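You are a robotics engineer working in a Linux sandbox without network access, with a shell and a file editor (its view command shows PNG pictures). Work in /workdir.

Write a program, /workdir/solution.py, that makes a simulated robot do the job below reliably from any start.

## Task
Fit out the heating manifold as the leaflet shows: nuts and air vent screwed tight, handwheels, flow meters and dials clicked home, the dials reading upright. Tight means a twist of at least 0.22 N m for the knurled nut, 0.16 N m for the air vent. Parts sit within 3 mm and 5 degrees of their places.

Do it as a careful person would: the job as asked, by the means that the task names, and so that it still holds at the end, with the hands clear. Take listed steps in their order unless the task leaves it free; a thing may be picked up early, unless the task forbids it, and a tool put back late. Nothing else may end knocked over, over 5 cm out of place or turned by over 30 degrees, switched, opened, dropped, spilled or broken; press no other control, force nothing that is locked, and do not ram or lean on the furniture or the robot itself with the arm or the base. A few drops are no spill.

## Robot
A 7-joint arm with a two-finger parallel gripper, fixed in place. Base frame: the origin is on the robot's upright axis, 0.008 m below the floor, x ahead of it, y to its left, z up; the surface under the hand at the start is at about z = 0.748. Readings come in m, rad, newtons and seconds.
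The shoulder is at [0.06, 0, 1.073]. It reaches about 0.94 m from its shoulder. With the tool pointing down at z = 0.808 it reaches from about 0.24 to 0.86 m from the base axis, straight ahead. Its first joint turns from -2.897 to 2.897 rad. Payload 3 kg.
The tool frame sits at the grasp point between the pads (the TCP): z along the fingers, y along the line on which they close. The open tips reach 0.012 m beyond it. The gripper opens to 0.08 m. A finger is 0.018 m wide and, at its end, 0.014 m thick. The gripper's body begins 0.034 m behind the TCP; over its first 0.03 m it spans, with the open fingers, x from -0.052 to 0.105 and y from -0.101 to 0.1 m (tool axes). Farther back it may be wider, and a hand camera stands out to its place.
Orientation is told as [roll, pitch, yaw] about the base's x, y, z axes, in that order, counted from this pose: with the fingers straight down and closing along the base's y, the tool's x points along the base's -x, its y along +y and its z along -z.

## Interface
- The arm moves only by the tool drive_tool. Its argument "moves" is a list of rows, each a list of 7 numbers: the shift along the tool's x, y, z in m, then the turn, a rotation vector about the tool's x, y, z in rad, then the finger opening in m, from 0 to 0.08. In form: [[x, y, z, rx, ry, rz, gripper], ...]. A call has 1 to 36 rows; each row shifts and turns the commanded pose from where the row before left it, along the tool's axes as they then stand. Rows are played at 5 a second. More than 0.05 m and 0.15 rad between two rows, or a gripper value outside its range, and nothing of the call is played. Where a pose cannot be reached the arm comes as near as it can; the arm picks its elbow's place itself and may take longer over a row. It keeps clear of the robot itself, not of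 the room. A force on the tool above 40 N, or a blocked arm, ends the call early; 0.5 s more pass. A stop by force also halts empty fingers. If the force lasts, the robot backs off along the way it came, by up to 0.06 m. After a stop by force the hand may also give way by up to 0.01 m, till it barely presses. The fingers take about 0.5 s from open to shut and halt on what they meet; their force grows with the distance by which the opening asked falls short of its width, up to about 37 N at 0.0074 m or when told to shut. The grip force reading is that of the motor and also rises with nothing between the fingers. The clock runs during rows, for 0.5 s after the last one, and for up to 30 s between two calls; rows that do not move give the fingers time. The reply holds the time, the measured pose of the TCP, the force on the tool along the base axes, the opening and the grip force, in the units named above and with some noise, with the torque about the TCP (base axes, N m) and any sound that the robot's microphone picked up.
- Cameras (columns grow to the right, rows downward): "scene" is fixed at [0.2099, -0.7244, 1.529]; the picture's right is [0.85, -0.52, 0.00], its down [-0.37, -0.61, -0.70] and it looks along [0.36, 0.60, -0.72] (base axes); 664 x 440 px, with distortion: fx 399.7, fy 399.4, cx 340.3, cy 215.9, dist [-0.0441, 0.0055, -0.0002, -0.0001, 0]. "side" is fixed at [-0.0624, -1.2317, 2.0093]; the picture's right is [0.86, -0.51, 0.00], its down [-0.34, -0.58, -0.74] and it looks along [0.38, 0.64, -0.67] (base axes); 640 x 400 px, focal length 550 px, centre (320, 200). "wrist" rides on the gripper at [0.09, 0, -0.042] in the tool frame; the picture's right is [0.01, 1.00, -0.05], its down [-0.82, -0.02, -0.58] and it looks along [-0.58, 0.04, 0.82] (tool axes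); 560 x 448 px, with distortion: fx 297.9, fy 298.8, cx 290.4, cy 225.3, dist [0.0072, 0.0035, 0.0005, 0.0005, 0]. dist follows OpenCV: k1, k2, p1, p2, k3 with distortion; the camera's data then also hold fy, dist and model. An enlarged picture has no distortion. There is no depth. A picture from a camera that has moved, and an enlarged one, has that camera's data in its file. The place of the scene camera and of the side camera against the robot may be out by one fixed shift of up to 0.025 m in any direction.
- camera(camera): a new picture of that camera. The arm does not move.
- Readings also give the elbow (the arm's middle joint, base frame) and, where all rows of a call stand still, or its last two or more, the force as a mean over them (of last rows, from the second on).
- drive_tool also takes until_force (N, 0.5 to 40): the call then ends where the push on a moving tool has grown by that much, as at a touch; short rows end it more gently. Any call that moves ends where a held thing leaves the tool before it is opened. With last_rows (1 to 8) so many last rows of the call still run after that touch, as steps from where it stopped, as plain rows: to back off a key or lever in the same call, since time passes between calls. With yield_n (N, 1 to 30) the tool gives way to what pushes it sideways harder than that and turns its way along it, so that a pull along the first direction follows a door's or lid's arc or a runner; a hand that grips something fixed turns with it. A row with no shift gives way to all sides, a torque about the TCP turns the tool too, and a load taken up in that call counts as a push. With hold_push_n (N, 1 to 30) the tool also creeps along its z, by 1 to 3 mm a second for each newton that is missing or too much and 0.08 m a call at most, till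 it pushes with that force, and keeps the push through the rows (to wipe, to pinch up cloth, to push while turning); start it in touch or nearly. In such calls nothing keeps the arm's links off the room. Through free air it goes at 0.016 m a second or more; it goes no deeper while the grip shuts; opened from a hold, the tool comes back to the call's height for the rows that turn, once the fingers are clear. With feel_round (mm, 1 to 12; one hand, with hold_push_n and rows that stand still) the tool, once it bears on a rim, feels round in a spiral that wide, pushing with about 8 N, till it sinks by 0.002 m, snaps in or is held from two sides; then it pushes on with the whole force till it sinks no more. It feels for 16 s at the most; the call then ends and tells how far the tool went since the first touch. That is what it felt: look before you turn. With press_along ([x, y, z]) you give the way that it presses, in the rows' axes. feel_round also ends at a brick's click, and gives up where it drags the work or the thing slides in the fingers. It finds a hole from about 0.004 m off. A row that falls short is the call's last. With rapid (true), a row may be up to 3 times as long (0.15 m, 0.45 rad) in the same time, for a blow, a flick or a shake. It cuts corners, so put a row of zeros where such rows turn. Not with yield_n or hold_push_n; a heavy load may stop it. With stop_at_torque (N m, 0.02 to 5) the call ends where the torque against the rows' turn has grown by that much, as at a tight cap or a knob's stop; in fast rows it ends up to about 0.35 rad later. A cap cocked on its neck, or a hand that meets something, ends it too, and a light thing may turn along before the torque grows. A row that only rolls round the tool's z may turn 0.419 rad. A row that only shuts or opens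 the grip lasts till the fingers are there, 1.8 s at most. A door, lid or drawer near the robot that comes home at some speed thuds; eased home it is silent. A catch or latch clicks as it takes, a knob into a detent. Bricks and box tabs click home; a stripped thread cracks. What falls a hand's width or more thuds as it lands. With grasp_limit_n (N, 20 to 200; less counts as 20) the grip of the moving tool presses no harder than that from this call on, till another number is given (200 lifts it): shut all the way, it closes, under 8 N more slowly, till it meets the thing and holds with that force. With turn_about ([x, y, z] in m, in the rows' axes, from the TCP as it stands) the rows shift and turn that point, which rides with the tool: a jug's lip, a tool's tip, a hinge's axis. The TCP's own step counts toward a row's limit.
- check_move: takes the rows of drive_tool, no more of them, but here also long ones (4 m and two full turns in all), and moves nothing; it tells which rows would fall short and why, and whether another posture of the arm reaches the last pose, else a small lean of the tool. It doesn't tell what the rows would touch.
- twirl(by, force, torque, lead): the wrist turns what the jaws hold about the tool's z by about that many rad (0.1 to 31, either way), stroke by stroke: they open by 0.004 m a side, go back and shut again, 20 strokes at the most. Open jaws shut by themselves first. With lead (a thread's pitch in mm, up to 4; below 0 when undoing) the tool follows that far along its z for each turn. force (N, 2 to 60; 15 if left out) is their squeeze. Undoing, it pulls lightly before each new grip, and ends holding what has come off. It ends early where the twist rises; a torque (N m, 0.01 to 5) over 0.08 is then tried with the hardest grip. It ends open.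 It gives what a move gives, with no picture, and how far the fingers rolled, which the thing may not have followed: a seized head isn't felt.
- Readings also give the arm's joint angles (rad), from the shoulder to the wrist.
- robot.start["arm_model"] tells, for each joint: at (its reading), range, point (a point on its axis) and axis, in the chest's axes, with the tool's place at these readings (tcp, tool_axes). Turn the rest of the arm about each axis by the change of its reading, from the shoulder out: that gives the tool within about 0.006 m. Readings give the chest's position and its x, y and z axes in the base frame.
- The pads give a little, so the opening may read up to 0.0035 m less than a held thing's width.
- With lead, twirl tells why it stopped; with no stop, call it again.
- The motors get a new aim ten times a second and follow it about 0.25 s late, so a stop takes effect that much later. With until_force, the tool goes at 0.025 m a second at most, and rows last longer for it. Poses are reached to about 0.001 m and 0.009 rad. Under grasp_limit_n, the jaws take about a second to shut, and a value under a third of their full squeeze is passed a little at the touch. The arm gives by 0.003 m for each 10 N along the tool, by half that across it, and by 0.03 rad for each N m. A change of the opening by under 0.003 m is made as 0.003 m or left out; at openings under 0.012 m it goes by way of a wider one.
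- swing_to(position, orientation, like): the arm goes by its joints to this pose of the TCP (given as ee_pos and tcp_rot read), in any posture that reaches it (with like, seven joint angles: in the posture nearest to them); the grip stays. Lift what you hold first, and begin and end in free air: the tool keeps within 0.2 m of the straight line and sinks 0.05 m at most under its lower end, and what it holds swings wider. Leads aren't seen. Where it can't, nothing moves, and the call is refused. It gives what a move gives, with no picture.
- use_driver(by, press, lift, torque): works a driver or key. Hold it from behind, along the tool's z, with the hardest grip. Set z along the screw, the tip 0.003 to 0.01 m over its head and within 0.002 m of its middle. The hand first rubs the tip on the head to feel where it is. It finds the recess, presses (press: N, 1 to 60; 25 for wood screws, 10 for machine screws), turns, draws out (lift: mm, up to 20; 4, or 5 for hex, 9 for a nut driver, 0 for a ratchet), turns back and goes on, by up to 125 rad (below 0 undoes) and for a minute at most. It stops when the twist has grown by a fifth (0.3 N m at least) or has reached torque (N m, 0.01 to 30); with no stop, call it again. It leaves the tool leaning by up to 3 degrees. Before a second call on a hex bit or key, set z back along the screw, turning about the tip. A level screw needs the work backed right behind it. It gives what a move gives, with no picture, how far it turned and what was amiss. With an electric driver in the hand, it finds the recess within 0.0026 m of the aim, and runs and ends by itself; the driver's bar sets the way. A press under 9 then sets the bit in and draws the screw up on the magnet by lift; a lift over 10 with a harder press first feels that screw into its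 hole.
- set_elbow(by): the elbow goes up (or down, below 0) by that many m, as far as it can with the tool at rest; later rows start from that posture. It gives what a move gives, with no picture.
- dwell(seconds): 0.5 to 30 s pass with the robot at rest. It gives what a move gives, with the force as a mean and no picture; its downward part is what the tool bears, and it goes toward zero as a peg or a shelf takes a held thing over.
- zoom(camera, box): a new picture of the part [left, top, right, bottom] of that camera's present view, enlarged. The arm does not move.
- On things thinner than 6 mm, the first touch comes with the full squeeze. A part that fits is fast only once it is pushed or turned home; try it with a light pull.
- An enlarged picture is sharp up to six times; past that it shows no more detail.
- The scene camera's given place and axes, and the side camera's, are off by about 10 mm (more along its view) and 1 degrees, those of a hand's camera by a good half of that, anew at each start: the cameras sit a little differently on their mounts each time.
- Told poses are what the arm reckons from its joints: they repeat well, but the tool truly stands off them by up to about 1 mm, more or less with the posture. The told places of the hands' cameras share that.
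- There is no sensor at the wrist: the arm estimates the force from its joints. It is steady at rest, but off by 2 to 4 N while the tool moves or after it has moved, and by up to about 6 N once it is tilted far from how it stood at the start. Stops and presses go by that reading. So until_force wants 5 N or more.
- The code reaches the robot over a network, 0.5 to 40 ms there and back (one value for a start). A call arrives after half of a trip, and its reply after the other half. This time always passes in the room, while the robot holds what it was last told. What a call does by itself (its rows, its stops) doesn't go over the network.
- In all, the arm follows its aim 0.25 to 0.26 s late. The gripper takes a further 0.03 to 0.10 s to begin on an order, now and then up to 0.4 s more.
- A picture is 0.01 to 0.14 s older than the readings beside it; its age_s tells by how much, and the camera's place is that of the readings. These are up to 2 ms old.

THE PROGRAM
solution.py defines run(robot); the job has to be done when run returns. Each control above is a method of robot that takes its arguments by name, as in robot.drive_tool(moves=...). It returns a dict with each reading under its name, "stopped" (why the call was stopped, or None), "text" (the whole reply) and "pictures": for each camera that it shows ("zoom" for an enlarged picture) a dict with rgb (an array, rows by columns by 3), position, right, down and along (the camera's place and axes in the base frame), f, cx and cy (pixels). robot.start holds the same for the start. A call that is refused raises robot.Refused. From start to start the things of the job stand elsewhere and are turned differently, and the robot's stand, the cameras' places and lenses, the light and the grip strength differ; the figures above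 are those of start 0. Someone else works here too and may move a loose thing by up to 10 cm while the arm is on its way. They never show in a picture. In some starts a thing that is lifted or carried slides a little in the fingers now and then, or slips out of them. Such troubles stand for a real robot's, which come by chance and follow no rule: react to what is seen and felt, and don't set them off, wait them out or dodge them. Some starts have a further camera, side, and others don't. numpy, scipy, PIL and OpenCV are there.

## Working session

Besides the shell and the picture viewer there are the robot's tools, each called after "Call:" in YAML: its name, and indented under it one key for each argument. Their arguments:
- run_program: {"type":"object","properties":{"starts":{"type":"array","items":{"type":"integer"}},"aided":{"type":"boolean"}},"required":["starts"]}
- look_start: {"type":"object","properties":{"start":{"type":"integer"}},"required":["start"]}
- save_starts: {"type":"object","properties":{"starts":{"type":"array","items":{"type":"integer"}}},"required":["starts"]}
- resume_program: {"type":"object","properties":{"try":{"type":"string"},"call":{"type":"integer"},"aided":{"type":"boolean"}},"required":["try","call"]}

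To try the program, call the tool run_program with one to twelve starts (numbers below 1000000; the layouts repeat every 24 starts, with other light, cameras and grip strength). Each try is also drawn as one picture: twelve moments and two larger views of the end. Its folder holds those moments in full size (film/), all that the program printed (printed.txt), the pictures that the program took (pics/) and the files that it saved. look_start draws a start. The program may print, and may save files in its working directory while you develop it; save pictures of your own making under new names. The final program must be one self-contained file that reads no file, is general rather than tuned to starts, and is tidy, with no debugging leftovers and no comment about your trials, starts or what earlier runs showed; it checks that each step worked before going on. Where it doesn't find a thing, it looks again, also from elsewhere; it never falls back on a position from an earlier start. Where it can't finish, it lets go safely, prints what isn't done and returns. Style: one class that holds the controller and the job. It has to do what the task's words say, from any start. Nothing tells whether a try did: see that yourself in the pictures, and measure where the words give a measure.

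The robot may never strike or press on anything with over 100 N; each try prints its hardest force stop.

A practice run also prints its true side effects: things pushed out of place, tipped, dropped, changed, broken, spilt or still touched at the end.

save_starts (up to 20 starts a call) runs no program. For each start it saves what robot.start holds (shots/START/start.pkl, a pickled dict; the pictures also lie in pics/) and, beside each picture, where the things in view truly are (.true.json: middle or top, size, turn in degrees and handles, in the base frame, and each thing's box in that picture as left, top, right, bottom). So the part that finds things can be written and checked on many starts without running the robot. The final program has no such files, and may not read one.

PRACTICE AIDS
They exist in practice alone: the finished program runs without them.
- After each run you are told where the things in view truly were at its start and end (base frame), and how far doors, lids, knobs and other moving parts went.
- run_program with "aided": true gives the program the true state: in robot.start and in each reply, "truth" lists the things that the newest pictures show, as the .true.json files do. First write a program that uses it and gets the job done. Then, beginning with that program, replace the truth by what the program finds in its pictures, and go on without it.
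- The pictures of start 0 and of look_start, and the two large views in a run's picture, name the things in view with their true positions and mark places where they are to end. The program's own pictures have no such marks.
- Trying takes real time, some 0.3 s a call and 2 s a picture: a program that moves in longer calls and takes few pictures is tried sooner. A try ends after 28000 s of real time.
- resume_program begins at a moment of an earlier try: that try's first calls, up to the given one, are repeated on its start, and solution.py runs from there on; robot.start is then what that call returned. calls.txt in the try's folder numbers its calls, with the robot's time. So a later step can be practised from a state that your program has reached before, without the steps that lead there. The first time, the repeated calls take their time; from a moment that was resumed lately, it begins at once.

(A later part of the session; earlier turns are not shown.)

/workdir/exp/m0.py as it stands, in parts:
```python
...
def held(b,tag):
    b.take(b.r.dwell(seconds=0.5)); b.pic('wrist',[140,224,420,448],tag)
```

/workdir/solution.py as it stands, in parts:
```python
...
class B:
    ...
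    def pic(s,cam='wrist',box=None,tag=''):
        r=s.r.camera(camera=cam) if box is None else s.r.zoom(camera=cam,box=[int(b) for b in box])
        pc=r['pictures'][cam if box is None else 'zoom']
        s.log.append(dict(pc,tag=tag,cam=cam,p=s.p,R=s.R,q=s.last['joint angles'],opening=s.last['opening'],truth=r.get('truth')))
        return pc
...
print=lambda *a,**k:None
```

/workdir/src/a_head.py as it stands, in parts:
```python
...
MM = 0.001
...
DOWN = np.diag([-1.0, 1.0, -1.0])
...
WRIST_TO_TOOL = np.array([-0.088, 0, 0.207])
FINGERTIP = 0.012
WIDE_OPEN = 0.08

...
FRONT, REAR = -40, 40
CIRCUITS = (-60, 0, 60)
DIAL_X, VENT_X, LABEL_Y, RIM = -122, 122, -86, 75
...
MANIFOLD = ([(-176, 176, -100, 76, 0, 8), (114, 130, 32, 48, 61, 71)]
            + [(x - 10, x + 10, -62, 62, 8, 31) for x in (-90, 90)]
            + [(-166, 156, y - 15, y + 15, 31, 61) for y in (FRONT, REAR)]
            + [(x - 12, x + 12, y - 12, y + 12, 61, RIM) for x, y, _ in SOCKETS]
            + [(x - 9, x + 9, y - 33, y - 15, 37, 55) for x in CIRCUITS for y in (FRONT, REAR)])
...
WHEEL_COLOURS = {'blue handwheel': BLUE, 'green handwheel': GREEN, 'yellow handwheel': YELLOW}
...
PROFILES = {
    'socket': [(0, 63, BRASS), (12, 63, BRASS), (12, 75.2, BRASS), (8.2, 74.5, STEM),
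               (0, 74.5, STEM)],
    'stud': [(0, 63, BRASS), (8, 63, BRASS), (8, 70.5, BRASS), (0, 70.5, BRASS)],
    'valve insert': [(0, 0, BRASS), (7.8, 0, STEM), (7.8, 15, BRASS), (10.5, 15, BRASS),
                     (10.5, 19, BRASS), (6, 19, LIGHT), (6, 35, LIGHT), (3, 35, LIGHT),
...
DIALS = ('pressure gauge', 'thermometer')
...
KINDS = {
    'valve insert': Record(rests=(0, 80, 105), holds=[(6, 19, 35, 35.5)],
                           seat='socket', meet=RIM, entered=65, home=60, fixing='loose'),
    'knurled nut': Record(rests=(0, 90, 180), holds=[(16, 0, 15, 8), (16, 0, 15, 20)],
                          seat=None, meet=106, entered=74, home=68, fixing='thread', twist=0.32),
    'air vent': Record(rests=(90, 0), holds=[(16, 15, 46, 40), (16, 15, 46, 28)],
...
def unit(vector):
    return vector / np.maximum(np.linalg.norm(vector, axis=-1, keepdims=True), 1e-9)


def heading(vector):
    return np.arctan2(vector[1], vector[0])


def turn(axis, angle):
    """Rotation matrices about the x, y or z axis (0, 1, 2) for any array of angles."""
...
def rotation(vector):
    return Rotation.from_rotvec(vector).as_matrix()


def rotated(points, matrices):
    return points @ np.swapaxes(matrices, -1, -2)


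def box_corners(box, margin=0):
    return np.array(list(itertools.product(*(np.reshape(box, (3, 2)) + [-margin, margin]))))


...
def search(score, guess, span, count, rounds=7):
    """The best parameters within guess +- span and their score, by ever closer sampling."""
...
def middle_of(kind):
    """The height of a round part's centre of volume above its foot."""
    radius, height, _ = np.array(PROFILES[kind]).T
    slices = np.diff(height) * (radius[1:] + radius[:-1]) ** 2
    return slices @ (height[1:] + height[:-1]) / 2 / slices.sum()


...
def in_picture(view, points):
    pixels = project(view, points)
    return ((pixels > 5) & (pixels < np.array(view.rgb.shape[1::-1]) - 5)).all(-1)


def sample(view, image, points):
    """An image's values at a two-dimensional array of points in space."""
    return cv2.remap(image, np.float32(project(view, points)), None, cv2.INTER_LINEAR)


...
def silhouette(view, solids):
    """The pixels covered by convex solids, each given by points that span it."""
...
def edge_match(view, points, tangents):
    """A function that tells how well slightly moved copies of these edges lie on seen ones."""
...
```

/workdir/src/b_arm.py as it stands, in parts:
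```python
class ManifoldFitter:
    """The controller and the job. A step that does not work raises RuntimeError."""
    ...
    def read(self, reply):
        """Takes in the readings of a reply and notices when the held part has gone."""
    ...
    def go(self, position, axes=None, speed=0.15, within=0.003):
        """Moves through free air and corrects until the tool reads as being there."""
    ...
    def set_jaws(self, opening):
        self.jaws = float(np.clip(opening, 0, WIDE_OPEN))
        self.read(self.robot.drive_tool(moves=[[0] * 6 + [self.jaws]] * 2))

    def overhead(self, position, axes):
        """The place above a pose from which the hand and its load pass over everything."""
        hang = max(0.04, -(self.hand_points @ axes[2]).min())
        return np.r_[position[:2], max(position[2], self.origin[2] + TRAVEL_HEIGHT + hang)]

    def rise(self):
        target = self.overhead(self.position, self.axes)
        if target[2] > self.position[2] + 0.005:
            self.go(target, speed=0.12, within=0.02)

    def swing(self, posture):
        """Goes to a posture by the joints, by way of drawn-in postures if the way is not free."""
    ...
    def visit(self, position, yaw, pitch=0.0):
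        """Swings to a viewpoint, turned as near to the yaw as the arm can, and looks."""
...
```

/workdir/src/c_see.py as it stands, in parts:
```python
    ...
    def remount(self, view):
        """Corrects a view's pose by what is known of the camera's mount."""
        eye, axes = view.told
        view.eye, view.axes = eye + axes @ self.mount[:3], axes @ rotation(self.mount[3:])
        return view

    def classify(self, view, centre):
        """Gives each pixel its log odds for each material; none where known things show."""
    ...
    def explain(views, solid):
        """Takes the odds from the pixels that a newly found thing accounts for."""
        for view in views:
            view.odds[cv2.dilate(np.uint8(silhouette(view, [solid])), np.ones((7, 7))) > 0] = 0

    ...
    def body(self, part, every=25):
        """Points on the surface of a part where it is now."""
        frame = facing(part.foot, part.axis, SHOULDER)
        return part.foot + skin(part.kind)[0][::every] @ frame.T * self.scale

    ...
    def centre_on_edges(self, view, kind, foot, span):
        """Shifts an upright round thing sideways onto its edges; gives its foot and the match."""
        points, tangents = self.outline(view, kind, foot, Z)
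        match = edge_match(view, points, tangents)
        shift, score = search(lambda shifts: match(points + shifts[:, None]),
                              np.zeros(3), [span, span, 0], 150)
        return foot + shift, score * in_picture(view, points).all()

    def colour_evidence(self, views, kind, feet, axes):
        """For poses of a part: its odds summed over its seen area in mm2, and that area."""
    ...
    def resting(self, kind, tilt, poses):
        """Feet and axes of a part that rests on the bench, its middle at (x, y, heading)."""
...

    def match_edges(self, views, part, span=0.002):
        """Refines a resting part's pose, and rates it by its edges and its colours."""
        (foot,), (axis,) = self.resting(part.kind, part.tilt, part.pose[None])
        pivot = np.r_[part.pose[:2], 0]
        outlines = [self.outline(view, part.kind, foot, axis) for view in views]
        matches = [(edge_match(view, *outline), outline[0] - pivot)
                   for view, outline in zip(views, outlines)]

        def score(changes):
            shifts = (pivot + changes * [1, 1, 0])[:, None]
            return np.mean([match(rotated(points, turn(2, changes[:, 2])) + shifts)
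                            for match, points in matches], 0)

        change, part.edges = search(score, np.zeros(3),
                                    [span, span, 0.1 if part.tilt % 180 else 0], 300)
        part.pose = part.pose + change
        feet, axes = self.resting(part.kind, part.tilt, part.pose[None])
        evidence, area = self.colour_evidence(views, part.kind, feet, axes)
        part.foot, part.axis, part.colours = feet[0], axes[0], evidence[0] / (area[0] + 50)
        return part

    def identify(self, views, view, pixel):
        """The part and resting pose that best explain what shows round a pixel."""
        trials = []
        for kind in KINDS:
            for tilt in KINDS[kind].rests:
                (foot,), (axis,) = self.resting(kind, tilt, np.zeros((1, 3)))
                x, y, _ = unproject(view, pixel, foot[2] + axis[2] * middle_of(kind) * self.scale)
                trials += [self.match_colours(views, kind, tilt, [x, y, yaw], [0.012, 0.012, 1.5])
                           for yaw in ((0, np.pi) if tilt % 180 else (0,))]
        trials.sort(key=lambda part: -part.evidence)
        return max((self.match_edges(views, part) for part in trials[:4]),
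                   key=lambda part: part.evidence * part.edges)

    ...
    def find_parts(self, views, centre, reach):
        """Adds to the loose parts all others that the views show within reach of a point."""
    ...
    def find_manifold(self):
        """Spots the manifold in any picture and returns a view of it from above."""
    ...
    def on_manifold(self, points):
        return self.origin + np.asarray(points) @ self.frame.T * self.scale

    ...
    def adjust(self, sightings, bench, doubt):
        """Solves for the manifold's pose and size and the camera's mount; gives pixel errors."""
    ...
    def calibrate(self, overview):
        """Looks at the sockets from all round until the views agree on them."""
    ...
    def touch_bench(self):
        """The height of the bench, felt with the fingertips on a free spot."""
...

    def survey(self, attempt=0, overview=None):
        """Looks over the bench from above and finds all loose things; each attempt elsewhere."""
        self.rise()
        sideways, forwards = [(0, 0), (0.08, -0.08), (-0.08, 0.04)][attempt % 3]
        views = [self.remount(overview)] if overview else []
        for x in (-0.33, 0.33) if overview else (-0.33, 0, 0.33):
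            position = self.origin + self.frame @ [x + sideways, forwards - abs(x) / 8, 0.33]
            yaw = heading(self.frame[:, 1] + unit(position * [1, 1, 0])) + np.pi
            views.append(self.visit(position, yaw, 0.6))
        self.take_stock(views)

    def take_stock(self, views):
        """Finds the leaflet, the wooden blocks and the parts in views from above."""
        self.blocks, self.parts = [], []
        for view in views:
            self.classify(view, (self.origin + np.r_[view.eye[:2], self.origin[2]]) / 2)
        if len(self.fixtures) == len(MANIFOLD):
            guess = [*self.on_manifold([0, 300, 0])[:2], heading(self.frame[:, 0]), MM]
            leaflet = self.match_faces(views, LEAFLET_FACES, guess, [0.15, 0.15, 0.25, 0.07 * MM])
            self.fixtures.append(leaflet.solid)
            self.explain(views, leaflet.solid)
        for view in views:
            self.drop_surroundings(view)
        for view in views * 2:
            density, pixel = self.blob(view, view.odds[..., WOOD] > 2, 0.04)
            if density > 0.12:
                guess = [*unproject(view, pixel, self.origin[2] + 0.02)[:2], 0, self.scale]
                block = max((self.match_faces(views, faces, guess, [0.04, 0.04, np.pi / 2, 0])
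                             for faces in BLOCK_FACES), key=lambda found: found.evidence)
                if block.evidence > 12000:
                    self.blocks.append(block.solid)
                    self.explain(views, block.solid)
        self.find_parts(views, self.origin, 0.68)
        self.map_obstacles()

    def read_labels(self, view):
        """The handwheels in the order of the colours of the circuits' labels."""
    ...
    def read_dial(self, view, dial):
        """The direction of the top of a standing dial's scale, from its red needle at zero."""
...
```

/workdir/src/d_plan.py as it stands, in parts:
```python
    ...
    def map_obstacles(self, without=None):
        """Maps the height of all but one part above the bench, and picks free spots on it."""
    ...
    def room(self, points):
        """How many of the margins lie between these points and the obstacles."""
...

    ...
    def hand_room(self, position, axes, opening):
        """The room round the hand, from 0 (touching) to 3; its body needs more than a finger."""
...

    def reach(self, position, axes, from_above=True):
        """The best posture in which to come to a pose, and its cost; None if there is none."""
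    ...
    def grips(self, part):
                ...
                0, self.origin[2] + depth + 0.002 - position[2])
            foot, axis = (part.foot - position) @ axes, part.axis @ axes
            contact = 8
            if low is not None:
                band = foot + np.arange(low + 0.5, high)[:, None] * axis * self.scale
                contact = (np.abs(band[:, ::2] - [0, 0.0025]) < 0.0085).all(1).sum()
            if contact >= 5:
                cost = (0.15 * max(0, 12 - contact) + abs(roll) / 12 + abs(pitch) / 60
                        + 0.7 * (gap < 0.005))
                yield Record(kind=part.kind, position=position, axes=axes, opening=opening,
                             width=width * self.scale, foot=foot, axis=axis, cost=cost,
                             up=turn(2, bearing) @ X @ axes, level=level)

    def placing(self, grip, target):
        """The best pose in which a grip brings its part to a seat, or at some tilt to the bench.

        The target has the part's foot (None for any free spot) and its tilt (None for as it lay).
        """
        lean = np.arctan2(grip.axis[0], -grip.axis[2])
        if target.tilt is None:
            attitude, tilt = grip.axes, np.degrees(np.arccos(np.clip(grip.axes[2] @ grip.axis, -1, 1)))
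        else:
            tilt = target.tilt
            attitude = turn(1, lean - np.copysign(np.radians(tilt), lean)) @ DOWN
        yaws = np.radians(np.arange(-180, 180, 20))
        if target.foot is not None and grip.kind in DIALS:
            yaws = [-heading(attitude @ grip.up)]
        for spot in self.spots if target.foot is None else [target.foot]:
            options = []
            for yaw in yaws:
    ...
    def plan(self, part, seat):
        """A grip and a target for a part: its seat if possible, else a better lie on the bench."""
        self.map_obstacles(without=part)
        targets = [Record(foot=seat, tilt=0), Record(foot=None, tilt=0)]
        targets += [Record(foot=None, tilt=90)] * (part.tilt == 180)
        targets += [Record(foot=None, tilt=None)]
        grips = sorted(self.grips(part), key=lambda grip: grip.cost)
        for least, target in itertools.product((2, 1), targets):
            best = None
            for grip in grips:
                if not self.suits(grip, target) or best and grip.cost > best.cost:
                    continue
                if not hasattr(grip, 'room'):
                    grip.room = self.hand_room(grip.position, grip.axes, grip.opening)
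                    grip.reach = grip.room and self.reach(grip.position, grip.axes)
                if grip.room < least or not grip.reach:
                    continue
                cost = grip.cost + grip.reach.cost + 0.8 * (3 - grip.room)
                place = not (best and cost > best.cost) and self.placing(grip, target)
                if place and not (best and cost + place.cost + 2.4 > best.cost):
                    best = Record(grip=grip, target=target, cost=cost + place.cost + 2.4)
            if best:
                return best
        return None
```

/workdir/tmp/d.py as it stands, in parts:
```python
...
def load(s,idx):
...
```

```bash
cd /workdir && cat tmp/o1.txt | tail -1; df -h . | tail -1; python - <<'EOF'
p='src/c_see.py'; s=open(p).read()
old=s[s.index("    def match_edges("):s.index("    def identify(")]
new='''    def match_edges(self, views, part, span=0.002):
        """A copy of a resting part with its pose refined, rated by its edges and its colours."""
        (foot,), (axis,) = self.resting(part.kind, part.tilt, part.pose[None])
        pivot = np.r_[part.pose[:2], 0]
        outlines = [self.outline(view, part.kind, foot, axis) for view in views]
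        matches = [(edge_match(view, *outline), outline[0] - pivot)
                   for view, outline in zip(views, outlines)]

        def score(changes):
            shifts = (pivot + changes * [1, 1, 0])[:, None]
            return np.mean([match(rotated(points, turn(2, changes[:, 2])) + shifts)
                            for match, points in matches], 0)

        swivel = 50 * span if part.tilt % 180 else 0
        change, edges = search(score, np.zeros(3), [span, span, swivel], int(75 * (span / MM) ** 2))
        feet, axes = self.resting(part.kind, part.tilt, (part.pose + change)[None])
        (evidence,), (area,) = self.colour_evidence(views, part.kind, feet, axes)
        return Record(kind=part.kind, tilt=part.tilt, pose=part.pose + change, foot=feet[0],
                      axis=axes[0], evidence=part.evidence, edges=edges,
                      colours=evidence / (area + 50))

'''
s=s.replace(old,new)
old=s[s.index("    def survey("):s.index("    def take_stock(")]
new='''    def survey(self, attempt=0):
        """Looks over the bench from above and finds all loose things; each attempt elsewhere."""
        self.rise()
        shift = [(0, 0), (0.07, -0.05), (-0.07, 0.04)][attempt % 3]
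        views = []
        for station in [(0, 0), (-0.33, 0), (-0.28, -0.16), (0.28, -0.16), (0.33, 0)]:
            position = self.origin + self.frame @ [*np.add(station, shift), 0.33]
            yaw = heading(self.frame[:, 1] + unit(position * [1, 1, 0])) + np.pi
            views.append(self.visit(position, yaw, 0.6))
        self.take_stock(views)

'''
s=s.replace(old,new)
s+='''
    def inspect(self, target):
        """Looks closely at a part and its neighbours; returns the part as it is now seen."""
        view = self.classify(self.look(), target.foot)
        known, self.parts = self.parts, []
        for part in sorted(known, key=lambda part: np.linalg.norm(part.foot - view.eye)):
            near = np.linalg.norm(part.foot - target.foot) < 0.12
            if part is target or near and in_picture(view, self.body(part)).all():
                again = self.match_edges([view], part, span=0.004)
                if again.edges > 0.6 and again.colours >= 0:
                    part = again
                elif part is target or again.colours < -1:
                    continue
            self.parts.append(part)
            self.explain([view], self.body(part))
        self.find_parts([view], target.foot, 0.1)
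        for part in self.parts:
            if part.kind == target.kind and np.linalg.norm(part.pose[:2] - target.pose[:2]) < 0.02:
                if part.kind in DIALS and part.tilt == 0:
                    part.up = self.read_dial(view, part)
                return part
        raise RuntimeError(f'the {target.kind} is no longer where it was seen')

    def find_in_hand(self, view, grip):
        """Refines where a part sits between the fingers; tells how well its edges match there."""
        points, tangents = self.outline(view, grip.kind, self.position + self.axes @ grip.foot,
                                        self.axes @ grip.axis)
        free = sample(view, np.uint8(silhouette(view, view.fingers)), points[None])[0] == 0
        match = edge_match(view, points[free], tangents[free])
        shape = (points[free] - self.position) @ self.axes
        ways = np.array([np.cross(Y, grip.axes[2]), Y, grip.axes[2]])

        def score(changes):
            moved = rotated(shape, turn(1, changes[:, 3])) + (changes[:, :3] @ ways)[:, None]
            return match(self.position + moved @ self.axes.T)

        change, edges = search(score, np.zeros(4), [0.002, 0.001, 0, 0], 400)
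        grip.foot = turn(1, change[3]) @ grip.foot + change[:3] @ ways
        grip.axis = turn(1, change[3]) @ grip.axis
        return edges
'''
open(p,'w').write(s)

p='src/d_plan.py'; s=open(p).read()
s=s.replace('''            attitude, tilt = grip.axes, np.degrees(np.arccos(np.clip(grip.axes[2] @ grip.axis, -1, 1)))
''','''            attitude, tilt = grip.axes, grip.tilt
''')
s=s.replace("up=turn(2, bearing) @ X @ axes, level=level)","up=turn(2, bearing) @ X @ axes, level=level, tilt=part.tilt)")
s=s.replace("                        + 0.7 * (gap < 0.005))","                        + 0.7 * (gap < 0.005) + (not self.is_turned_like(axes)))")
s=s.replace("best = Record(grip=grip, target=target, cost=cost + place.cost + 2.4)","best = Record(part=part, grip=grip, target=target, cost=cost + place.cost + 2.4)")
s=s.replace('''            if best:
                return best
        return None
''','''            if best:
                best.cost += 10 * targets.index(target) - 50 * least
                return best
        return None

    def lookout(self, grip):
        """A place on the way to a grip from which the camera sees the part."""
        top = self.overhead(grip.position, grip.axes)
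        for height, share in itertools.product((0.06, 0.09, 0.13), (1, 0.5)):
            above = grip.position + height * Z
            position = above - share * height * grip.axes[:, 2] * [1, 1, 0]
            sight = np.linspace(grip.position, position + grip.axes @ CAMERA, 60)[10:]
            way = np.r_[np.linspace(top, position, 5), np.linspace(position, above, 3)]
            if self.room(sight) > 3 and all(self.hand_room(point, grip.axes, grip.opening) > 1
                                            for point in way):
                return position
        return top
''')
open(p,'w').write(s)

p='src/b_arm.py'; s=open(p).read()
s=s.replace('''    def overhead(self''','''    def is_turned_like(self, axes):
        return np.trace(self.axes.T @ axes) > 1 + 2 * np.cos(0.35)

    def overhead(self''')
open(p,'w').write(s)
p='src/a_head.py'; s=open(p).read()
s=s.replace("FINGERTIP = 0.012\n","CAMERA = np.array([0.087, 0, -0.043])\nFINGERTIP = 0.012\n")
open(p,'w').write(s)
EOF
cat > src/e_job.py <<'EOF'

    # ---- Taking and setting down

    def approach(self, kind, seat):
        """Brings the hand over a part of a kind until a close look bears out a plan for it."""
        parts = [part for part in self.parts if part.kind == kind]
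        for looks in range(5):
            plans = list(filter(None, (self.plan(part, seat) for part in parts)))
            if not plans:
                break
            plan = min(plans, key=lambda plan: plan.cost)
            self.map_obstacles(without=plan.part)
            if looks and self.is_turned_like(plan.grip.axes):
                return plan
            self.rise()
            self.swing(plan.grip.reach.posture)
            self.set_jaws(plan.grip.opening)
            self.go(self.lookout(plan.grip), plan.grip.axes)
            parts = [self.inspect(plan.part)]
        raise RuntimeError(f'no {kind} was found that the fingers can get at')

    def take(self, part, grip):
        """Lowers the open fingers round a part, closes them on it and lifts it."""
        self.set_jaws(grip.opening)
        self.go(np.r_[grip.position[:2], self.position[2]], grip.axes, within=0.001)
        if self.feel_down(grip.position, force=10, speed=0.025):
            raise RuntimeError(f'the fingers met something beside the {grip.kind}')
        self.go(grip.position, grip.axes, within=0.001)
        grip.foot, grip.axis = (part.foot - self.position) @ self.axes, part.axis @ self.axes
        self.set_jaws(0)
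        if not -0.005 < self.opening - grip.width < 0.003:
            self.set_jaws(grip.opening)
            raise RuntimeError(f'the fingers did not close on the {grip.kind}')
        self.parts = [other for other in self.parts if other is not part]
        self.held = grip
        self.rise()

    def carry(self, target, above):
        """Carries the held part to some height above its target; returns the final tool pose."""
        place = self.placing(self.held, target)
        if not place:
            raise RuntimeError(f'there is no room to put the {self.held.kind} down')
        self.swing(place.posture)
        self.go(place.position + above * Z, place.axes, speed=0.1)
        return place

    def release(self):
        self.held = None
        self.set_jaws(self.opening + 0.013)
        self.rise()

    def set_down(self, tilt):
        """Puts the held part on a free spot of the bench, at a tilt or else as it lay."""
        grip = self.held
        place = self.carry(Record(foot=None, tilt=tilt), 0.025)
        self.feel_down(place.position - 0.004 * Z, force=6)
        axis = self.axes @ grip.axis
        middle = self.position + self.axes @ grip.foot + axis * middle_of(grip.kind) * self.scale
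        tilt, pose = grip.tilt if tilt is None else tilt, np.r_[middle[:2], heading(axis)]
        (foot,), (axis,) = self.resting(grip.kind, tilt, pose[None])
        self.parts.append(Record(kind=grip.kind, tilt=tilt, pose=pose, foot=foot, axis=axis,
                                 evidence=0))
        self.release()

    # ---- Fitting

    def foot_height(self, grip):
        """The height of the gripped part's foot above the bench, in nominal millimetres."""
        return (self.position + self.axes @ grip.foot - self.origin)[2] / self.scale

    def enter(self, target, station):
        """Lowers the held part onto its seat, trying close by if it stops on the rim."""
        grip, kind = self.held, KINDS[self.held.kind]
        place = self.carry(target, (kind.meet - kind.home + 20) * self.scale)
        view = self.look()
        self.find_in_hand(view, grip)
        seat = self.seats.get(station, self.on_manifold([*station, 0]))
        if kind.seat:
            seen, edges = self.centre_on_edges(view, kind.seat, seat, 0.0025)
            self.seats[station] = seat = seen if edges > 0.7 else seat
        axes = rotation(np.cross(place.axes @ grip.axis, Z)) @ place.axes
        rings = [turn(2, np.arange(count) / count * 2 * np.pi) @ X * radius
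                 for radius, count in ((0, 1), (0.0014, 6), (0.0028, 12))]
        for base in seat - axes @ grip.foot + np.concatenate(rings):
            start = base + (kind.meet + 4) * self.scale * Z
            self.go(np.r_[self.position[:2], max(start[2], self.position[2])], speed=0.04)
            self.go(start, axes, speed=0.03, within=0.0005)
            self.feel_down(base + (kind.home - 1) * self.scale * Z, force=7)
            if self.foot_height(grip) < kind.entered:
                return
        raise RuntimeError(f'the {grip.kind} did not go onto its seat')

    def screw_tight(self):
        """Turns the held part until the twist has risen, and checks that it has gone down."""
        grip, kind, self.held = self.held, KINDS[self.held.kind], None
        for _ in range(3):
            reply = self.read(self.robot.twirl(by=28, force=20, torque=kind.twist, lead=1.5))
            if reply['stopped']:
                break
        tight = 'twist' in str(reply['stopped']) and self.foot_height(grip) < kind.home + 2.5
        self.set_jaws(grip.width + 0.012)
        self.rise()
        if not tight:
            raise RuntimeError(f'the {grip.kind} did not screw tight')

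    def click_home(self):
        """Presses the held part until it clicks, if need be with the closed fingertips."""
        grip, self.sounds = self.held, ''
        self.feel_down(self.position - 0.018 * Z, force=28, speed=0.006)
        top = self.position + self.axes @ grip.foot + PROFILES[grip.kind][-1][1] * self.scale * Z
        self.release()
        if 'snap' not in self.sounds:
            self.visit(self.overhead(top, DOWN), heading(self.frame[:, 1]))
            self.set_jaws(0)
            self.go(top + (FINGERTIP + 0.025) * Z, within=0.001)
            self.feel_down(top - 0.008 * Z, force=32, speed=0.006)
            self.rise()
        if 'snap' not in self.sounds:
            raise RuntimeError(f'the {grip.kind} did not click')

    def fit(self, kind, station):
        """Fetches a part and fixes it at its station; after a mishap it looks the bench over."""
        seat, mishaps = self.on_manifold([*station, KINDS[kind].home]), 0
        for _ in range(12):
            try:
                plan = self.approach(kind, seat)
                self.take(plan.part, plan.grip)
                if plan.target.foot is not None:
                    self.enter(plan.target, station)
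                    break
                self.set_down(plan.target.tilt)
            except (RuntimeError, self.robot.Refused):
                mishaps += 1
                if mishaps == 6:
                    raise
                self.empty_hand()
                self.survey(mishaps)
        else:
            raise RuntimeError(f'the {kind} could not be taken the right way round')
        {'loose': self.release, 'thread': self.screw_tight,
         'click': self.click_home}[KINDS[kind].fixing]()
        self.fitted.append(Record(kind=kind, foot=seat, axis=Z))

    def empty_hand(self):
        """Lifts the hand clear and puts down what it holds."""
        self.rise()
        if self.held:
            self.set_down(None)

    # ---- The job

    def prepare(self):
        """Finds the manifold and all parts; returns the handwheels in the circuits' order."""
        overview = self.find_manifold()
        sightings = self.calibrate(overview)
        wheels = self.read_labels(self.remount(overview))
        self.fixtures = [self.on_manifold(box_corners(box)) for box in MANIFOLD]
        self.survey()
        self.adjust(sightings, self.touch_bench(), 1e-4)
        return wheels

    def run(self):
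        steps = []
        try:
            wheels = self.prepare()
            steps += [(kind, (x, REAR)) for kind in ('valve insert', 'knurled nut')
                      for x in CIRCUITS]
            steps += [('air vent', (VENT_X, REAR))]
            steps += [(kind, (x, REAR)) for kind, x in zip(wheels, CIRCUITS)]
            steps += [('flow meter', (x, FRONT)) for x in CIRCUITS]
            steps += [(kind, (DIAL_X, y)) for kind, y in zip(DIALS, (REAR, FRONT))]
            for step in steps:
                self.fit(*step)
        except (RuntimeError, self.robot.Refused) as trouble:
            left = ', '.join(kind for kind, _ in steps[len(self.fitted):]) or 'all parts'
            print(f'Stopped because {trouble}. Not fitted: {left}.')
            self.empty_hand()


def run(robot):
    ManifoldFitter(robot).run()
EOF
cat > dev/wrap.py <<'EOF'


# ======== development harness ========
import pickle, time, traceback, copy, os
np.set_printoptions(precision=1, suppress=True, linewidth=250)
LOG = open('trace.txt', 'w')
def log(*a): print(*a, file=LOG, flush=True)
class Spy:
    def __init__(s, r): s.r, s.start, s.Refused, s.n, s.t, s.pic, s.truth = r, r.start, r.Refused, 0, 0, None, None
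    def __getattr__(s, name):
        def call(**k):
            s.n += 1
            try: r = getattr(s.r, name)(**k)
            except s.Refused as e: log('      REFUSED', name, e); print('REFUSED', name, str(e)[:150]); raise
            if 'moves' in k: m = np.array(k['moves']); k = dict(k, moves='%d %s' % (len(m), m[:, :6].sum(0) * 1000))
            if name == 'swing_to': k = {'like': np.round(k['like'], 2).tolist(), 'dq': round(float(np.abs(np.array(r['joint angles']) - k['like']).max()), 2)}
            s.t = r.get('t', s.t)
            if r.get('pictures'): s.pic = dict(list(r['pictures'].values())[0]); s.pic['rgb'] = None; s.pic['n'] = s.n; s.truth = r.get('truth')
            x = {a: b for a, b in r.items() if 'stopped' not in a and a not in ('text', 't', 'ee_pos', 'tcp_rot', 'force', 'moment', 'opening', 'grasp_force', 'joint angles', 'elbow', 'chest position', 'chest axes', 'pictures', 'truth', "joints allow a turn about the tool's z of", 'mean force', 'stops so far')}
            log('     ', s.n, s.t, name, *k.values(), '>', *([np.array(r['ee_pos']) * 1000, 'F', r['force'], 'Mz', r['moment'][2], 'o', r['opening'], r['grasp_force'], (r['stopped'] or '')[:60], x or ''] if 'ee_pos' in r else []))
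            if 'heard' in r and r['heard'] != 'snap' and 'snap' not in str(r['heard']): print('heard', r['heard'], s.n)
            return r
        return call
def state(f): return copy.deepcopy({k: v for k, v in f.__dict__.items() if k not in ('robot', 'heights', 'finger_points', 'hand_points', 'notes', 'events')})
class Dev(ManifoldFitter):
    notes = []; events = []
    def note(s, *a): log('  ', *a)
    def event(s, what, st, **k):
        s.events.append(dict(k, what=what, state=st, pic=s.robot.pic, truth=s.robot.truth)); pickle.dump(s.events, open('events.pkl', 'wb'))
    def local(s, p): return (p - s.origin) @ s.frame / s.scale
    def look(s):
        v = super().look(); fr = traceback.extract_stack(); who = fr[-3].name if fr[-2].name == 'visit' else fr[-2].name
        s.event(who, state(s)); return v
    def inspect(s, t):
        s.target = t; p = super().inspect(t); s.note('inspect', p.kind, p.tilt, 'moved', (p.pose - t.pose) * [1000, 1000, 57], 'e%.2f c%.1f' % (p.edges, p.colours), len(s.parts)); return p
    def survey(s, *a):
        t = time.process_time(); super().survey(*a); m = ' '.join(sorted(p.kind[:3] + (str(p.tilt) if p.tilt != KINDS[p.kind].rests[0] else '') for p in s.parts))
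        s.note('survey', m, '%.0fs' % (time.process_time() - t))
        if len(s.parts) + len(s.fitted) != 15 or len(s.blocks) != 2 or any(c.isdigit() for c in m): print('survey', s.robot.n, len(s.blocks), m)
    def approach(s, *a):
        p = super().approach(*a); g = p.grip
        s.note('plan', g.kind, s.local(p.part.foot), 'room', g.room, 'pitch %.0f' % np.degrees(np.arccos(-g.axes[2, 2])), 'level', g.level, 'to', 'seat' if p.target.foot is not None else p.target.tilt); return p
    def find_in_hand(s, v, g, *a):
        f, ax = g.foot.copy(), g.axis.copy(); e = super().find_in_hand(v, g, *a); s.note('in hand', (g.foot - f) * 1000, np.degrees(np.cross(ax, g.axis)), e); return e
    def feel_down(s, *a, **k):
        r = super().feel_down(*a, **k); s.pecks = getattr(s, 'pecks', 0) + 1
        if s.held: s.note('foot', s.local(s.position + s.axes @ s.held.foot), r)
        return r
    def enter(s, t, st):
        s.pecks = 0; s.station = st
        try: super().enter(t, st)
        finally:
            s.note('seat', s.local(s.seats[st]) if st in s.seats else None, 'pecks', s.pecks); s.notes.append('e%d' % s.pecks)
    def set_down(s, *a): s.notes.append('s'); return super().set_down(*a)
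    def empty_hand(s):
        import sys
        e = sys.exc_info()[1]
        if e: s.note('TROUBLE', e); print('trouble', s.robot.n, str(e)[:100])
        return super().empty_hand()
    def fit(s, kind, st):
        if any(p.kind == kind and np.allclose(s.local(p.foot)[:2], st, atol=5) for p in s.fitted): return
        if len(s.fitted) >= UNTIL: return
        pickle.dump(state(s), open('state%d.pkl' % len(s.fitted), 'wb')); log('STEP', len(s.fitted), kind, st, 'after call', s.robot.n, 't', s.robot.t)
        s.notes.append('|' + kind[:3]); super().fit(kind, st)
    def prepare(s):
        if RESUME:
            s.__dict__.update(pickle.load(open(RESUME, 'rb'))); s.read(s.robot.start); s.map_obstacles(); return list(WHEEL_COLOURS)
        return super().prepare()
def run(robot):
    f = Dev(Spy(robot)); t = time.time()
    try: f.run()
    except Exception: print(traceback.format_exc()[-900:])
    print(''.join(f.notes), 'fitted', len(f.fitted), 't %.0f real %.0f cpu %.0f' % (f.robot.t, time.time() - t, time.process_time()), 'yaw %.1f' % np.degrees(heading(f.frame[:, 0])))
    pickle.dump(state(f), open('end.pkl', 'wb'))
EOF
cat > dev/build.py <<'EOF'
import glob,sys
s=''.join(open(f).read() for f in sorted(glob.glob('/workdir/src/*.py')))
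o=dict(a.split('=',1) for a in sys.argv[1:] if '=' in a)
if 'final' not in sys.argv: s+=open('/workdir/dev/wrap.py').read()+f"RESUME={o.get('resume')!r}\nUNTIL={o.get('until',99)}\n"+(open(o['extra']).read() if 'extra' in o else '')
compile(s,'x','exec'); open('/workdir/solution.py','w').write(s); print(s.count('\n'),'lines')
EOF
cp solution.py exp/collect.py; python dev/build.py
```

```text
5 2.3s val r3 c0.3 p0 | val r3 c0.4 p0 | val>0 r3 c0.4 p15 | knu r3 c1.6 p0 | knu r3 c1.6 p0 | knu r3 c1.6 p0 | air>None r3 c0.9 p30 | blu r3 c0.0 p0 | gre r3 c0.2 p0 | yel r3 c0.2 p0 | flo r3 c1.4 p25 | flo>None r2 c1.8 p5[359  27] | flo>None r2 c2.6 p30[193 184] | pre r2 c1.8 p0[-153 -123] | the r3 c0.4 p0
/dev/vda        252G  1.9G   80G   3% /
1324 lines
```

Call:
run_program:
  starts: [1,7]
  aided: true

```text
start 1: the program ran to its end; ended at 612 s after 214 calls; force stops 0; side effects: none; picture: runs/010_start1/film.png
truly, at the start (base frame, m): valve insert middle [0.787, 0.322, 0.764], turned -65.0 degrees; valve insert middle [0.599, 0.379, 0.764], turned 126.0 degrees; valve insert middle [0.752, 0.378, 0.764], turned -39.0 degrees; knurled nut middle [0.773, 0.259, 0.75], turned 62.0 degrees; knurled nut middle [0.575, 0.551, 0.75], turned -128.0 degrees; knurled nut middle [0.488, 0.337, 0.75], turned -116.0 degrees; blue handwheel middle [0.492, -0.118, 0.753], turned -90.0 degrees; green handwheel middle [0.62, -0.113, 0.753], turned -105.0 degrees; yellow handwheel middle [0.587, -0.182, 0.753], turned -74.0 degrees; flow meter middle [0.883, -0.254, 0.753], turned 47.0 degrees; flow meter middle [0.809, 0.018, 0.753], turned -82.0 degrees; flow meter middle [0.886, -0.204, 0.753], turned -104.0 degrees; pressure gauge middle [0.773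, 0.139, 0.761], turned 21.0 degrees; dial thermometer middle [0.54, -0.266, 0.761], turned 102.0 degrees; air vent middle [0.461, -0.246, 0.758], turned -92.0 degrees
truly, at the end (base frame, m): valve insert middle [0.668, 0.141, 0.821], turned -78.0 degrees; valve insert middle [0.674, 0.086, 0.821], turned -115.0 degrees; valve insert middle [0.662, 0.197, 0.821], turned -25.0 degrees; knurled nut middle [0.73, 0.201, 0.75], turned 60.0 degrees; knurled nut middle [0.668, 0.141, 0.813], turned -82.0 degrees; knurled nut middle [0.661, 0.197, 0.813], turned -107.0 degrees; blue handwheel middle [0.492, -0.118, 0.753], turned -90.0 degrees; green handwheel middle [0.62, -0.113, 0.753], turned -105.0 degrees; yellow handwheel middle [0.587, -0.182, 0.753], turned -74.0 degrees; flow meter middle [0.883, -0.254, 0.753], turned 47.0 degrees; flow meter middle [0.809, 0.018, 0.753], turned -82.0 degrees; flow meter middle [0.886, -0.204, 0.753], turned -104.0 degrees; pressure gauge middle [0.773, 0.139, 0.761], turned 21.0 degrees; dial thermometer middle [0.54, -0.266, 0.761], turned 102.0 degrees; air vent middle [0.461, -0.246, 0.758], turned -92.0 degrees; meter block middle [0.735, -0.205, 0.766], turned -57.0 degrees
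trouble 196 the knurled nut is no longer where it was seen
un
    self.fit(*step)
    ~~~~~~~~^^^^^^^
  File "solution.py", line 1312, in fit
    s.notes.append('|' + kind[:3]); super().fit(kind, st)
                                    ~~~~~~~~~~~^^^^^^^^^^
  File "solution.py", line 1193, in fit
    plan = self.approach(kind, seat)
  File "solution.py", line 1289, in approach
    p = super().approach(*a); g = p.grip
  File "solution.py", line 1075, in approach
    plans = list(filter(None, (self.plan(part, seat) for part in parts)))
  File "solution.py", line 1075, in <genexpr>
    plans = list(filter(None, (self.plan(part, seat) for part in parts)))
                               ~~~~~~~~~^^^^^^^^^^^^
  File "solution.py", line 1051, in plan
    best.cost += 10 * targets.index(target) - 50 * least
                      ~~~~~~~~~~~~~^^^^^^^^
ValueError: The truth value of an array with more than one element is ambiguous. Use a.any() or a.all()

|vale5|vale1|vale4|knue1|knue5|knu fitted 5 t 612 real 737 cpu 66 yaw -83.5

start 7: the program ran to its end; ended at 866 s after 310 calls; force stops 0; side effects: none; picture: runs/010_start7/film.png
truly, at the start (base frame, m): valve insert middle [0.715, 0.433, 0.758], turned -28.0 degrees; valve insert middle [0.344, 0.417, 0.758], turned -123.0 degrees; valve insert middle [0.402, 0.424, 0.758], turned -129.0 degrees; knurled nut middle [0.407, 0.362, 0.743], turned -3.0 degrees; knurled nut middle [0.748, 0.333, 0.743], turned -160.0 degrees; knurled nut middle [0.439, -0.105, 0.743], turned 132.0 degrees; blue handwheel middle [0.499, 0.523, 0.746], turned -88.0 degrees; green handwheel middle [0.487, -0.045, 0.746], turned -45.0 degrees; yellow handwheel middle [0.547, -0.101, 0.746], turned -86.0 degrees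; flow meter middle [0.481, -0.272, 0.747], turned -74.0 degrees; flow meter middle [0.758, 0.003, 0.747], turned 105.0 degrees; flow meter middle [0.781, -0.103, 0.747], turned -43.0 degrees; pressure gauge middle [0.749, 0.259, 0.755], turned -92.0 degrees; dial thermometer middle [0.724, 0.135, 0.755], turned 95.0 degrees; air vent middle [0.759, -0.304, 0.751], turned 106.0 degrees
truly, at the end (base frame, m): valve insert middle [0.63, 0.106, 0.817], turned -47.0 degrees; valve insert middle [0.626, 0.164, 0.817], turned -139.0 degrees; valve insert middle [0.621, 0.223, 0.817], turned -131.0 degrees; knurled nut middle [0.621, 0.223, 0.81], turned 68.0 degrees; knurled nut middle [0.631, 0.106, 0.81], turned 56.0 degrees; knurled nut middle [0.626, 0.164, 0.81], turned 18.0 degrees; blue handwheel middle [0.499, 0.523, 0.746], turned -88.0 degrees; green handwheel middle [0.487, -0.045, 0.746], turned -45.0 degrees; yellow handwheel middle [0.547, -0.101, 0.746], turned -86.0 degrees; flow meter middle [0.481, -0.272, 0.747], turned -74.0 degrees; flow meter middle [0.758, 0.003, 0.747], turned 105.0 degrees; flow meter middle [0.781, -0.103, 0.747], turned -43.0 degrees; pressure gauge middle [0.749, 0.259, 0.755], turned -92.0 degrees; dial thermometer middle [0.724, 0.135, 0.755], turned 95.0 degrees; air vent middle [0.759, -0.304, 0.751], turned 106.0 degrees; meter block middle [0.634, -0.126, 0.744], turned -119.0 degrees
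trouble 188 the knurled nut did not go onto its seat
un
    self.fit(*step)
    ~~~~~~~~^^^^^^^
  File "solution.py", line 1312, in fit
    s.notes.append('|' + kind[:3]); super().fit(kind, st)
                                    ~~~~~~~~~~~^^^^^^^^^^
  File "solution.py", line 1193, in fit
    plan = self.approach(kind, seat)
  File "solution.py", line 1289, in approach
    p = super().approach(*a); g = p.grip
  File "solution.py", line 1075, in approach
    plans = list(filter(None, (self.plan(part, seat) for part in parts)))
  File "solution.py", line 1075, in <genexpr>
    plans = list(filter(None, (self.plan(part, seat) for part in parts)))
                               ~~~~~~~~~^^^^^^^^^^^^
  File "solution.py", line 1051, in plan
    best.cost += 10 * targets.index(target) - 50 * least
                      ~~~~~~~~~~~~~^^^^^^^^
ValueError: The truth value of an array with more than one element is ambiguous. Use a.any() or a.all()

|vale1|vale1|vale1|knue19se5|knue5|knue1|air fitted 6 t 866 real 1022 cpu 58 yaw -85.2
```

```bash
cd /workdir; ls runs/010_start7/pics | head -8; grep -v '^      ' runs/010_start1/trace.txt; grep -v '^      ' runs/010_start7/trace.txt;  grep twirl runs/010_start*/trace.txt
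```

```text
000_scene.json
000_scene.png
000_side.json
000_side.png
000_wrist.json
000_wrist.png
004_wrist.json
004_wrist.png
   survey air blu flo flo flo gre knu knu knu pre the val val val yel 24s
STEP 0 valve insert (-60, 40) after call 40 t 85.3
   inspect valve insert 0 moved [-1.   0.5  0. ] e1.07 c2.6 15
   plan valve insert [-241.9  156.5    0. ] room 3 pitch 0 level 35.5 to seat
   in hand [-0.   0.2  0. ] [0. 0. 0.] 0.809564418596626
   foot [-60.8  39.4  74.7] True
   foot [-59.7  42.7  76.7] True
   foot [-61.5  41.2  76. ] True
   foot [-61.1  39.7  74.3] True
   foot [-60.6  39.4  61.2] False
   seat [-60.4  40.3   0. ] pecks 5
STEP 1 valve insert (0, 40) after call 81 t 139.9
   inspect valve insert 0 moved [ 0.8 -1.   0. ] e1.08 c2.3 14
   plan valve insert [-178.9  187.2    0. ] room 3 pitch 0 level 35.5 to seat
   in hand [-0.8  0.3  0. ] [0. 0. 0.] 0.7309119973872235
   foot [-0.4 40.3 61.2] False
   seat [-0.3 40.3  0. ] pecks 1
STEP 2 valve insert (60, 40) after call 101 t 168.2
   inspect valve insert 0 moved [0.5 0.8 0. ] e1.13 c1.9 13
   plan valve insert [-261.7   -3.8    0. ] room 3 pitch 0 level 35.5 to seat
   in hand [ 1.4 -0.1  0. ] [0. 0. 0.] 0.760714421239429
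   foot [60.2 40.1 75.2] True
   foot [60.3 42.2 76.4] True
   foot [58.5 40.9 76. ] True
   foot [60.2 38.8 60.8] False
   seat [60.4 40.   0. ] pecks 4
STEP 3 knurled nut (-60, 40) after call 134 t 214.2
   inspect knurled nut 0 moved [-1.9 -1.1  0. ] e1.22 c3.1 12
   plan knurled nut [-230.  -127.7    0. ] room 3 pitch 0 level 8 to seat
   in hand [ 0.  -0.1  0. ] [0. 0. 0.] 1.0396664959429978
   foot [-60.3  40.3  71.6] True
   seat [-60.4  40.3   0. ] pecks 1
STEP 4 knurled nut (0, 40) after call 154 t 355.2
   inspect knurled nut 0 moved [-1.2  0.4  0. ] e1.26 c3.0 11
   plan knurled nut [-447.7  -10.     0. ] room 3 pitch 0 level 8 to seat
   in hand [0.4 0.3 0. ] [0. 0. 0.] 0.8610536047407434
   foot [-0.  40.4 83.5] True
   foot [-0.2 42.8 93.4] True
   foot [-1.7 41.1 84.2] True
   foot [-1.5 39.9 83. ] True
   foot [-0.5 38.5 72.9] True
   seat [-0.3 40.3  0. ] pecks 5
STEP 5 knurled nut (60, 40) after call 192 t 583.7
   TROUBLE the knurled nut is no longer where it was seen
   survey air blu flo flo flo gre knu pre the yel 31s
   survey air blu flo flo flo gre knu knu knu pre the val val val yel 21s
STEP 0 valve insert (-60, 40) after call 38 t 80.1
   inspect valve insert 0 moved [-2.1 -0.8  0. ] e1.06 c3.2 15
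   plan valve insert [-284. -168.    0.] room 3 pitch 0 level 35.5 to seat
   in hand [-1.8 -0.4  0. ] [0. 0. 0.] 0.7135167181436447
   foot [-60.3  40.2  60.8] False
   seat [-60.2  40.1   0. ] pecks 1
STEP 1 valve insert (0, 40) after call 57 t 108.2
   inspect valve insert 0 moved [-1.5 -0.9  0. ] e1.10 c3.3 14
   plan valve insert [-281.6 -227.8    0. ] room 3 pitch 0 level 35.5 to seat
   in hand [-1.3  0.1  0. ] [0. 0. 0.] 0.8004067306747911
   foot [-0.3 40.1 60.8] False
   seat [-0.2 40.1  0. ] pecks 1
STEP 2 valve insert (60, 40) after call 76 t 136.5
   inspect valve insert 0 moved [-1.3  0.5  0. ] e1.08 c3.4 13
   plan valve insert [-266.2  152.9    0. ] room 3 pitch 0 level 35.5 to seat
   in hand [-1.4  0.2  0. ] [0. 0. 0.] 0.7410745504114666
   foot [59.8 40.1 60.9] False
   seat [60.1 40.1  0. ] pecks 1
STEP 3 knurled nut (-60, 40) after call 95 t 163.8
   inspect knurled nut 0 moved [ 0.4 -0.2  0. ] e1.21 c3.2 12
   plan knurled nut [-221.1 -168.4    0. ] room 3 pitch 0 level 8 to seat
   in hand [2.2 0.2 0. ] [0. 0. 0.] 0.7704158257514124
   foot [-60.6  40.5  84.8] True
   foot [-60.1  41.8  94.8] True
   foot [-61.6  41.1  84.6] True
   foot [-61.4  39.6  83.9] True
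   foot [-60.6  39.1  83.5] True
   foot [-59.7  39.1  83.5] True
   foot [-58.8  40.8  84.5] True
   foot [-59.7  43.4  95.3] True
   foot [-60.5  42.9  94.7] True
   foot [-62.3  42.   94.3] True
   foot [-62.9  40.1  84.8] True
   foot [-62.2  39.1  83.7] True
   foot [-61.3  38.5  82.5] True
   foot [-60.8  37.3  74. ] True
   foot [-59.7  37.3  83.3] True
   foot [-58.   38.9  85.4] True
   foot [-57.8  39.9  85.1] True
   foot [-58.2  41.   85.2] True
   foot [-59.1  42.8  95.1] True
   seat [-60.2  40.1   0. ] pecks 19
   TROUBLE the knurled nut did not go onto its seat
   foot [-236.4 -235.6    0.5] True
   survey air blu flo flo flo gre knu knu knu pre the yel 21s
   inspect knurled nut 0 moved [-2.2 -0.3  0. ] e1.20 c3.2 12
   plan knurled nut [-237.6 -238.8    0. ] room 3 pitch 0 level 8 to seat
   in hand [1.6 0.1 0. ] [0. 0. 0.] 0.7980601510280282
   foot [-60.1  40.   83.4] True
   foot [-59.5  41.3  84.5] True
   foot [-61.4  41.4  84.4] True
   foot [-61.2  39.7  82.9] True
   foot [-60.7  38.7  73.2] True
   seat [-60.2  40.1   0. ] pecks 5
STEP 4 knurled nut (0, 40) after call 246 t 528.3
   inspect knurled nut 0 moved [-1.5  1.   0. ] e1.21 c3.2 11
   plan knurled nut [ 258.8 -173.7    0. ] room 3 pitch 0 level 8 to seat
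   in hand [1.1 0.  0. ] [0. 0. 0.] 0.936778016081338
   foot [-0.5 39.5 82.7] True
   foot [-0.5 40.9 84.2] True
   foot [-1.6 41.1 84.3] True
   foot [-1.2 39.7 83. ] True
   foot [-0.3 38.4 73.1] True
   seat [-0.2 40.1  0. ] pecks 5
STEP 5 knurled nut (60, 40) after call 288 t 701.6
   inspect knurled nut 0 moved [0.1 0.8 0. ] e1.23 c3.2 10
   plan knurled nut [-161.6  179.     0. ] room 2 pitch 0 level 20 to seat
   in hand [-1.5 -0.6  0. ] [0. 0. 0.] 0.8746580014260604
   foot [60.3 40.5 73.2] True
   seat [60.1 40.1  0. ] pecks 1
STEP 6 air vent (122, 40) after call 310 t 865.7
runs/010_start1/trace.txt:      151 301.6 twirl 28 20 0.32 1.5 > [660.9 198.1 821. ] F [0.1, 0.8, -1.2] Mz 0.25 o 0.0454 0.0  {'fingers rolled': 17.802, 'strokes': 7}
runs/010_start1/trace.txt:      152 352.5 twirl 28 20 0.32 1.5 > [661.2 197.9 821. ] F [0.7, 1.6, -3.1] Mz 0.08 o 0.0451 0.0 the twist at the wrist rose to the torque asked for {'fingers rolled': 7.941, 'strokes': 5}
runs/010_start1/trace.txt:      188 468.4 twirl 28 20 0.32 1.5 > [667.4 142.1 821.3] F [-0.4, 0.4, -0.5] Mz -0.03 o 0.0451 0.0  {'fingers rolled': 17.802, 'strokes': 7}
runs/010_start1/trace.txt:      189 543.6 twirl 28 20 0.32 1.5 > [667.9 142.2 820.7] F [-0.5, -0.8, -1.3] Mz -0.07 o 0.0454 0.1  {'fingers rolled': 14.486, 'strokes': 7}
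runs/010_start1/trace.txt:      190 580.9 twirl 28 20 0.32 1.5 > [666.9 141.7 820.9] F [0.9, 0.7, -1.9] Mz 0.03 o 0.0461 0.1 the twist at the wrist rose to the torque asked for {'fingers rolled': 3.229, 'strokes': 5}
runs/010_start7/trace.txt:      243 476.8 twirl 28 20 0.32 1.5 > [620.7 224.3 817.5] F [-0.3, -0.2, 0.1] Mz 0.38 o 0.0477 0.0  {'fingers rolled': 17.802, 'strokes': 7}
runs/010_start7/trace.txt:      244 525.5 twirl 28 20 0.32 1.5 > [620.1 223.7 816.3] F [1.8, 0.2, 0.8] Mz 0.08 o 0.0474 0.1 the twist at the wrist rose to the torque asked for {'fingers rolled': 7.889, 'strokes': 5}
runs/010_start7/trace.txt:      285 649.5 twirl 28 20 0.32 1.5 > [625.1 165.9 818.2] F [1.3, -0.1, 0.4] Mz 0.2 o 0.0477 0.0  {'fingers rolled': 17.802, 'strokes': 7}
runs/010_start7/trace.txt:      286 699.0 twirl 28 20 0.32 1.5 > [625.5 165.  816.6] F [1.5, -0.3, -1.6] Mz 0.19 o 0.0474 0.1 the twist at the wrist rose to the torque asked for {'fingers rolled': 6.842, 'strokes': 5}
runs/010_start7/trace.txt:      307 791.9 twirl 28 20 0.32 1.5 > [630.2 106.3 822.7] F [1.3, 0.9, -0.3] Mz 0.08 o 0.0477 0.0  {'fingers rolled': 17.977, 'strokes': 7}
runs/010_start7/trace.txt:      308 862.9 twirl 28 20 0.32 1.5 > [630.5 106.4 821.8] F [-0.6, 1.3, 0.0] Mz 0.3 o 0.0485 0.0 the twist at the wrist rose to the torque asked for {'fingers rolled': 9.948, 'strokes': 8}
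```

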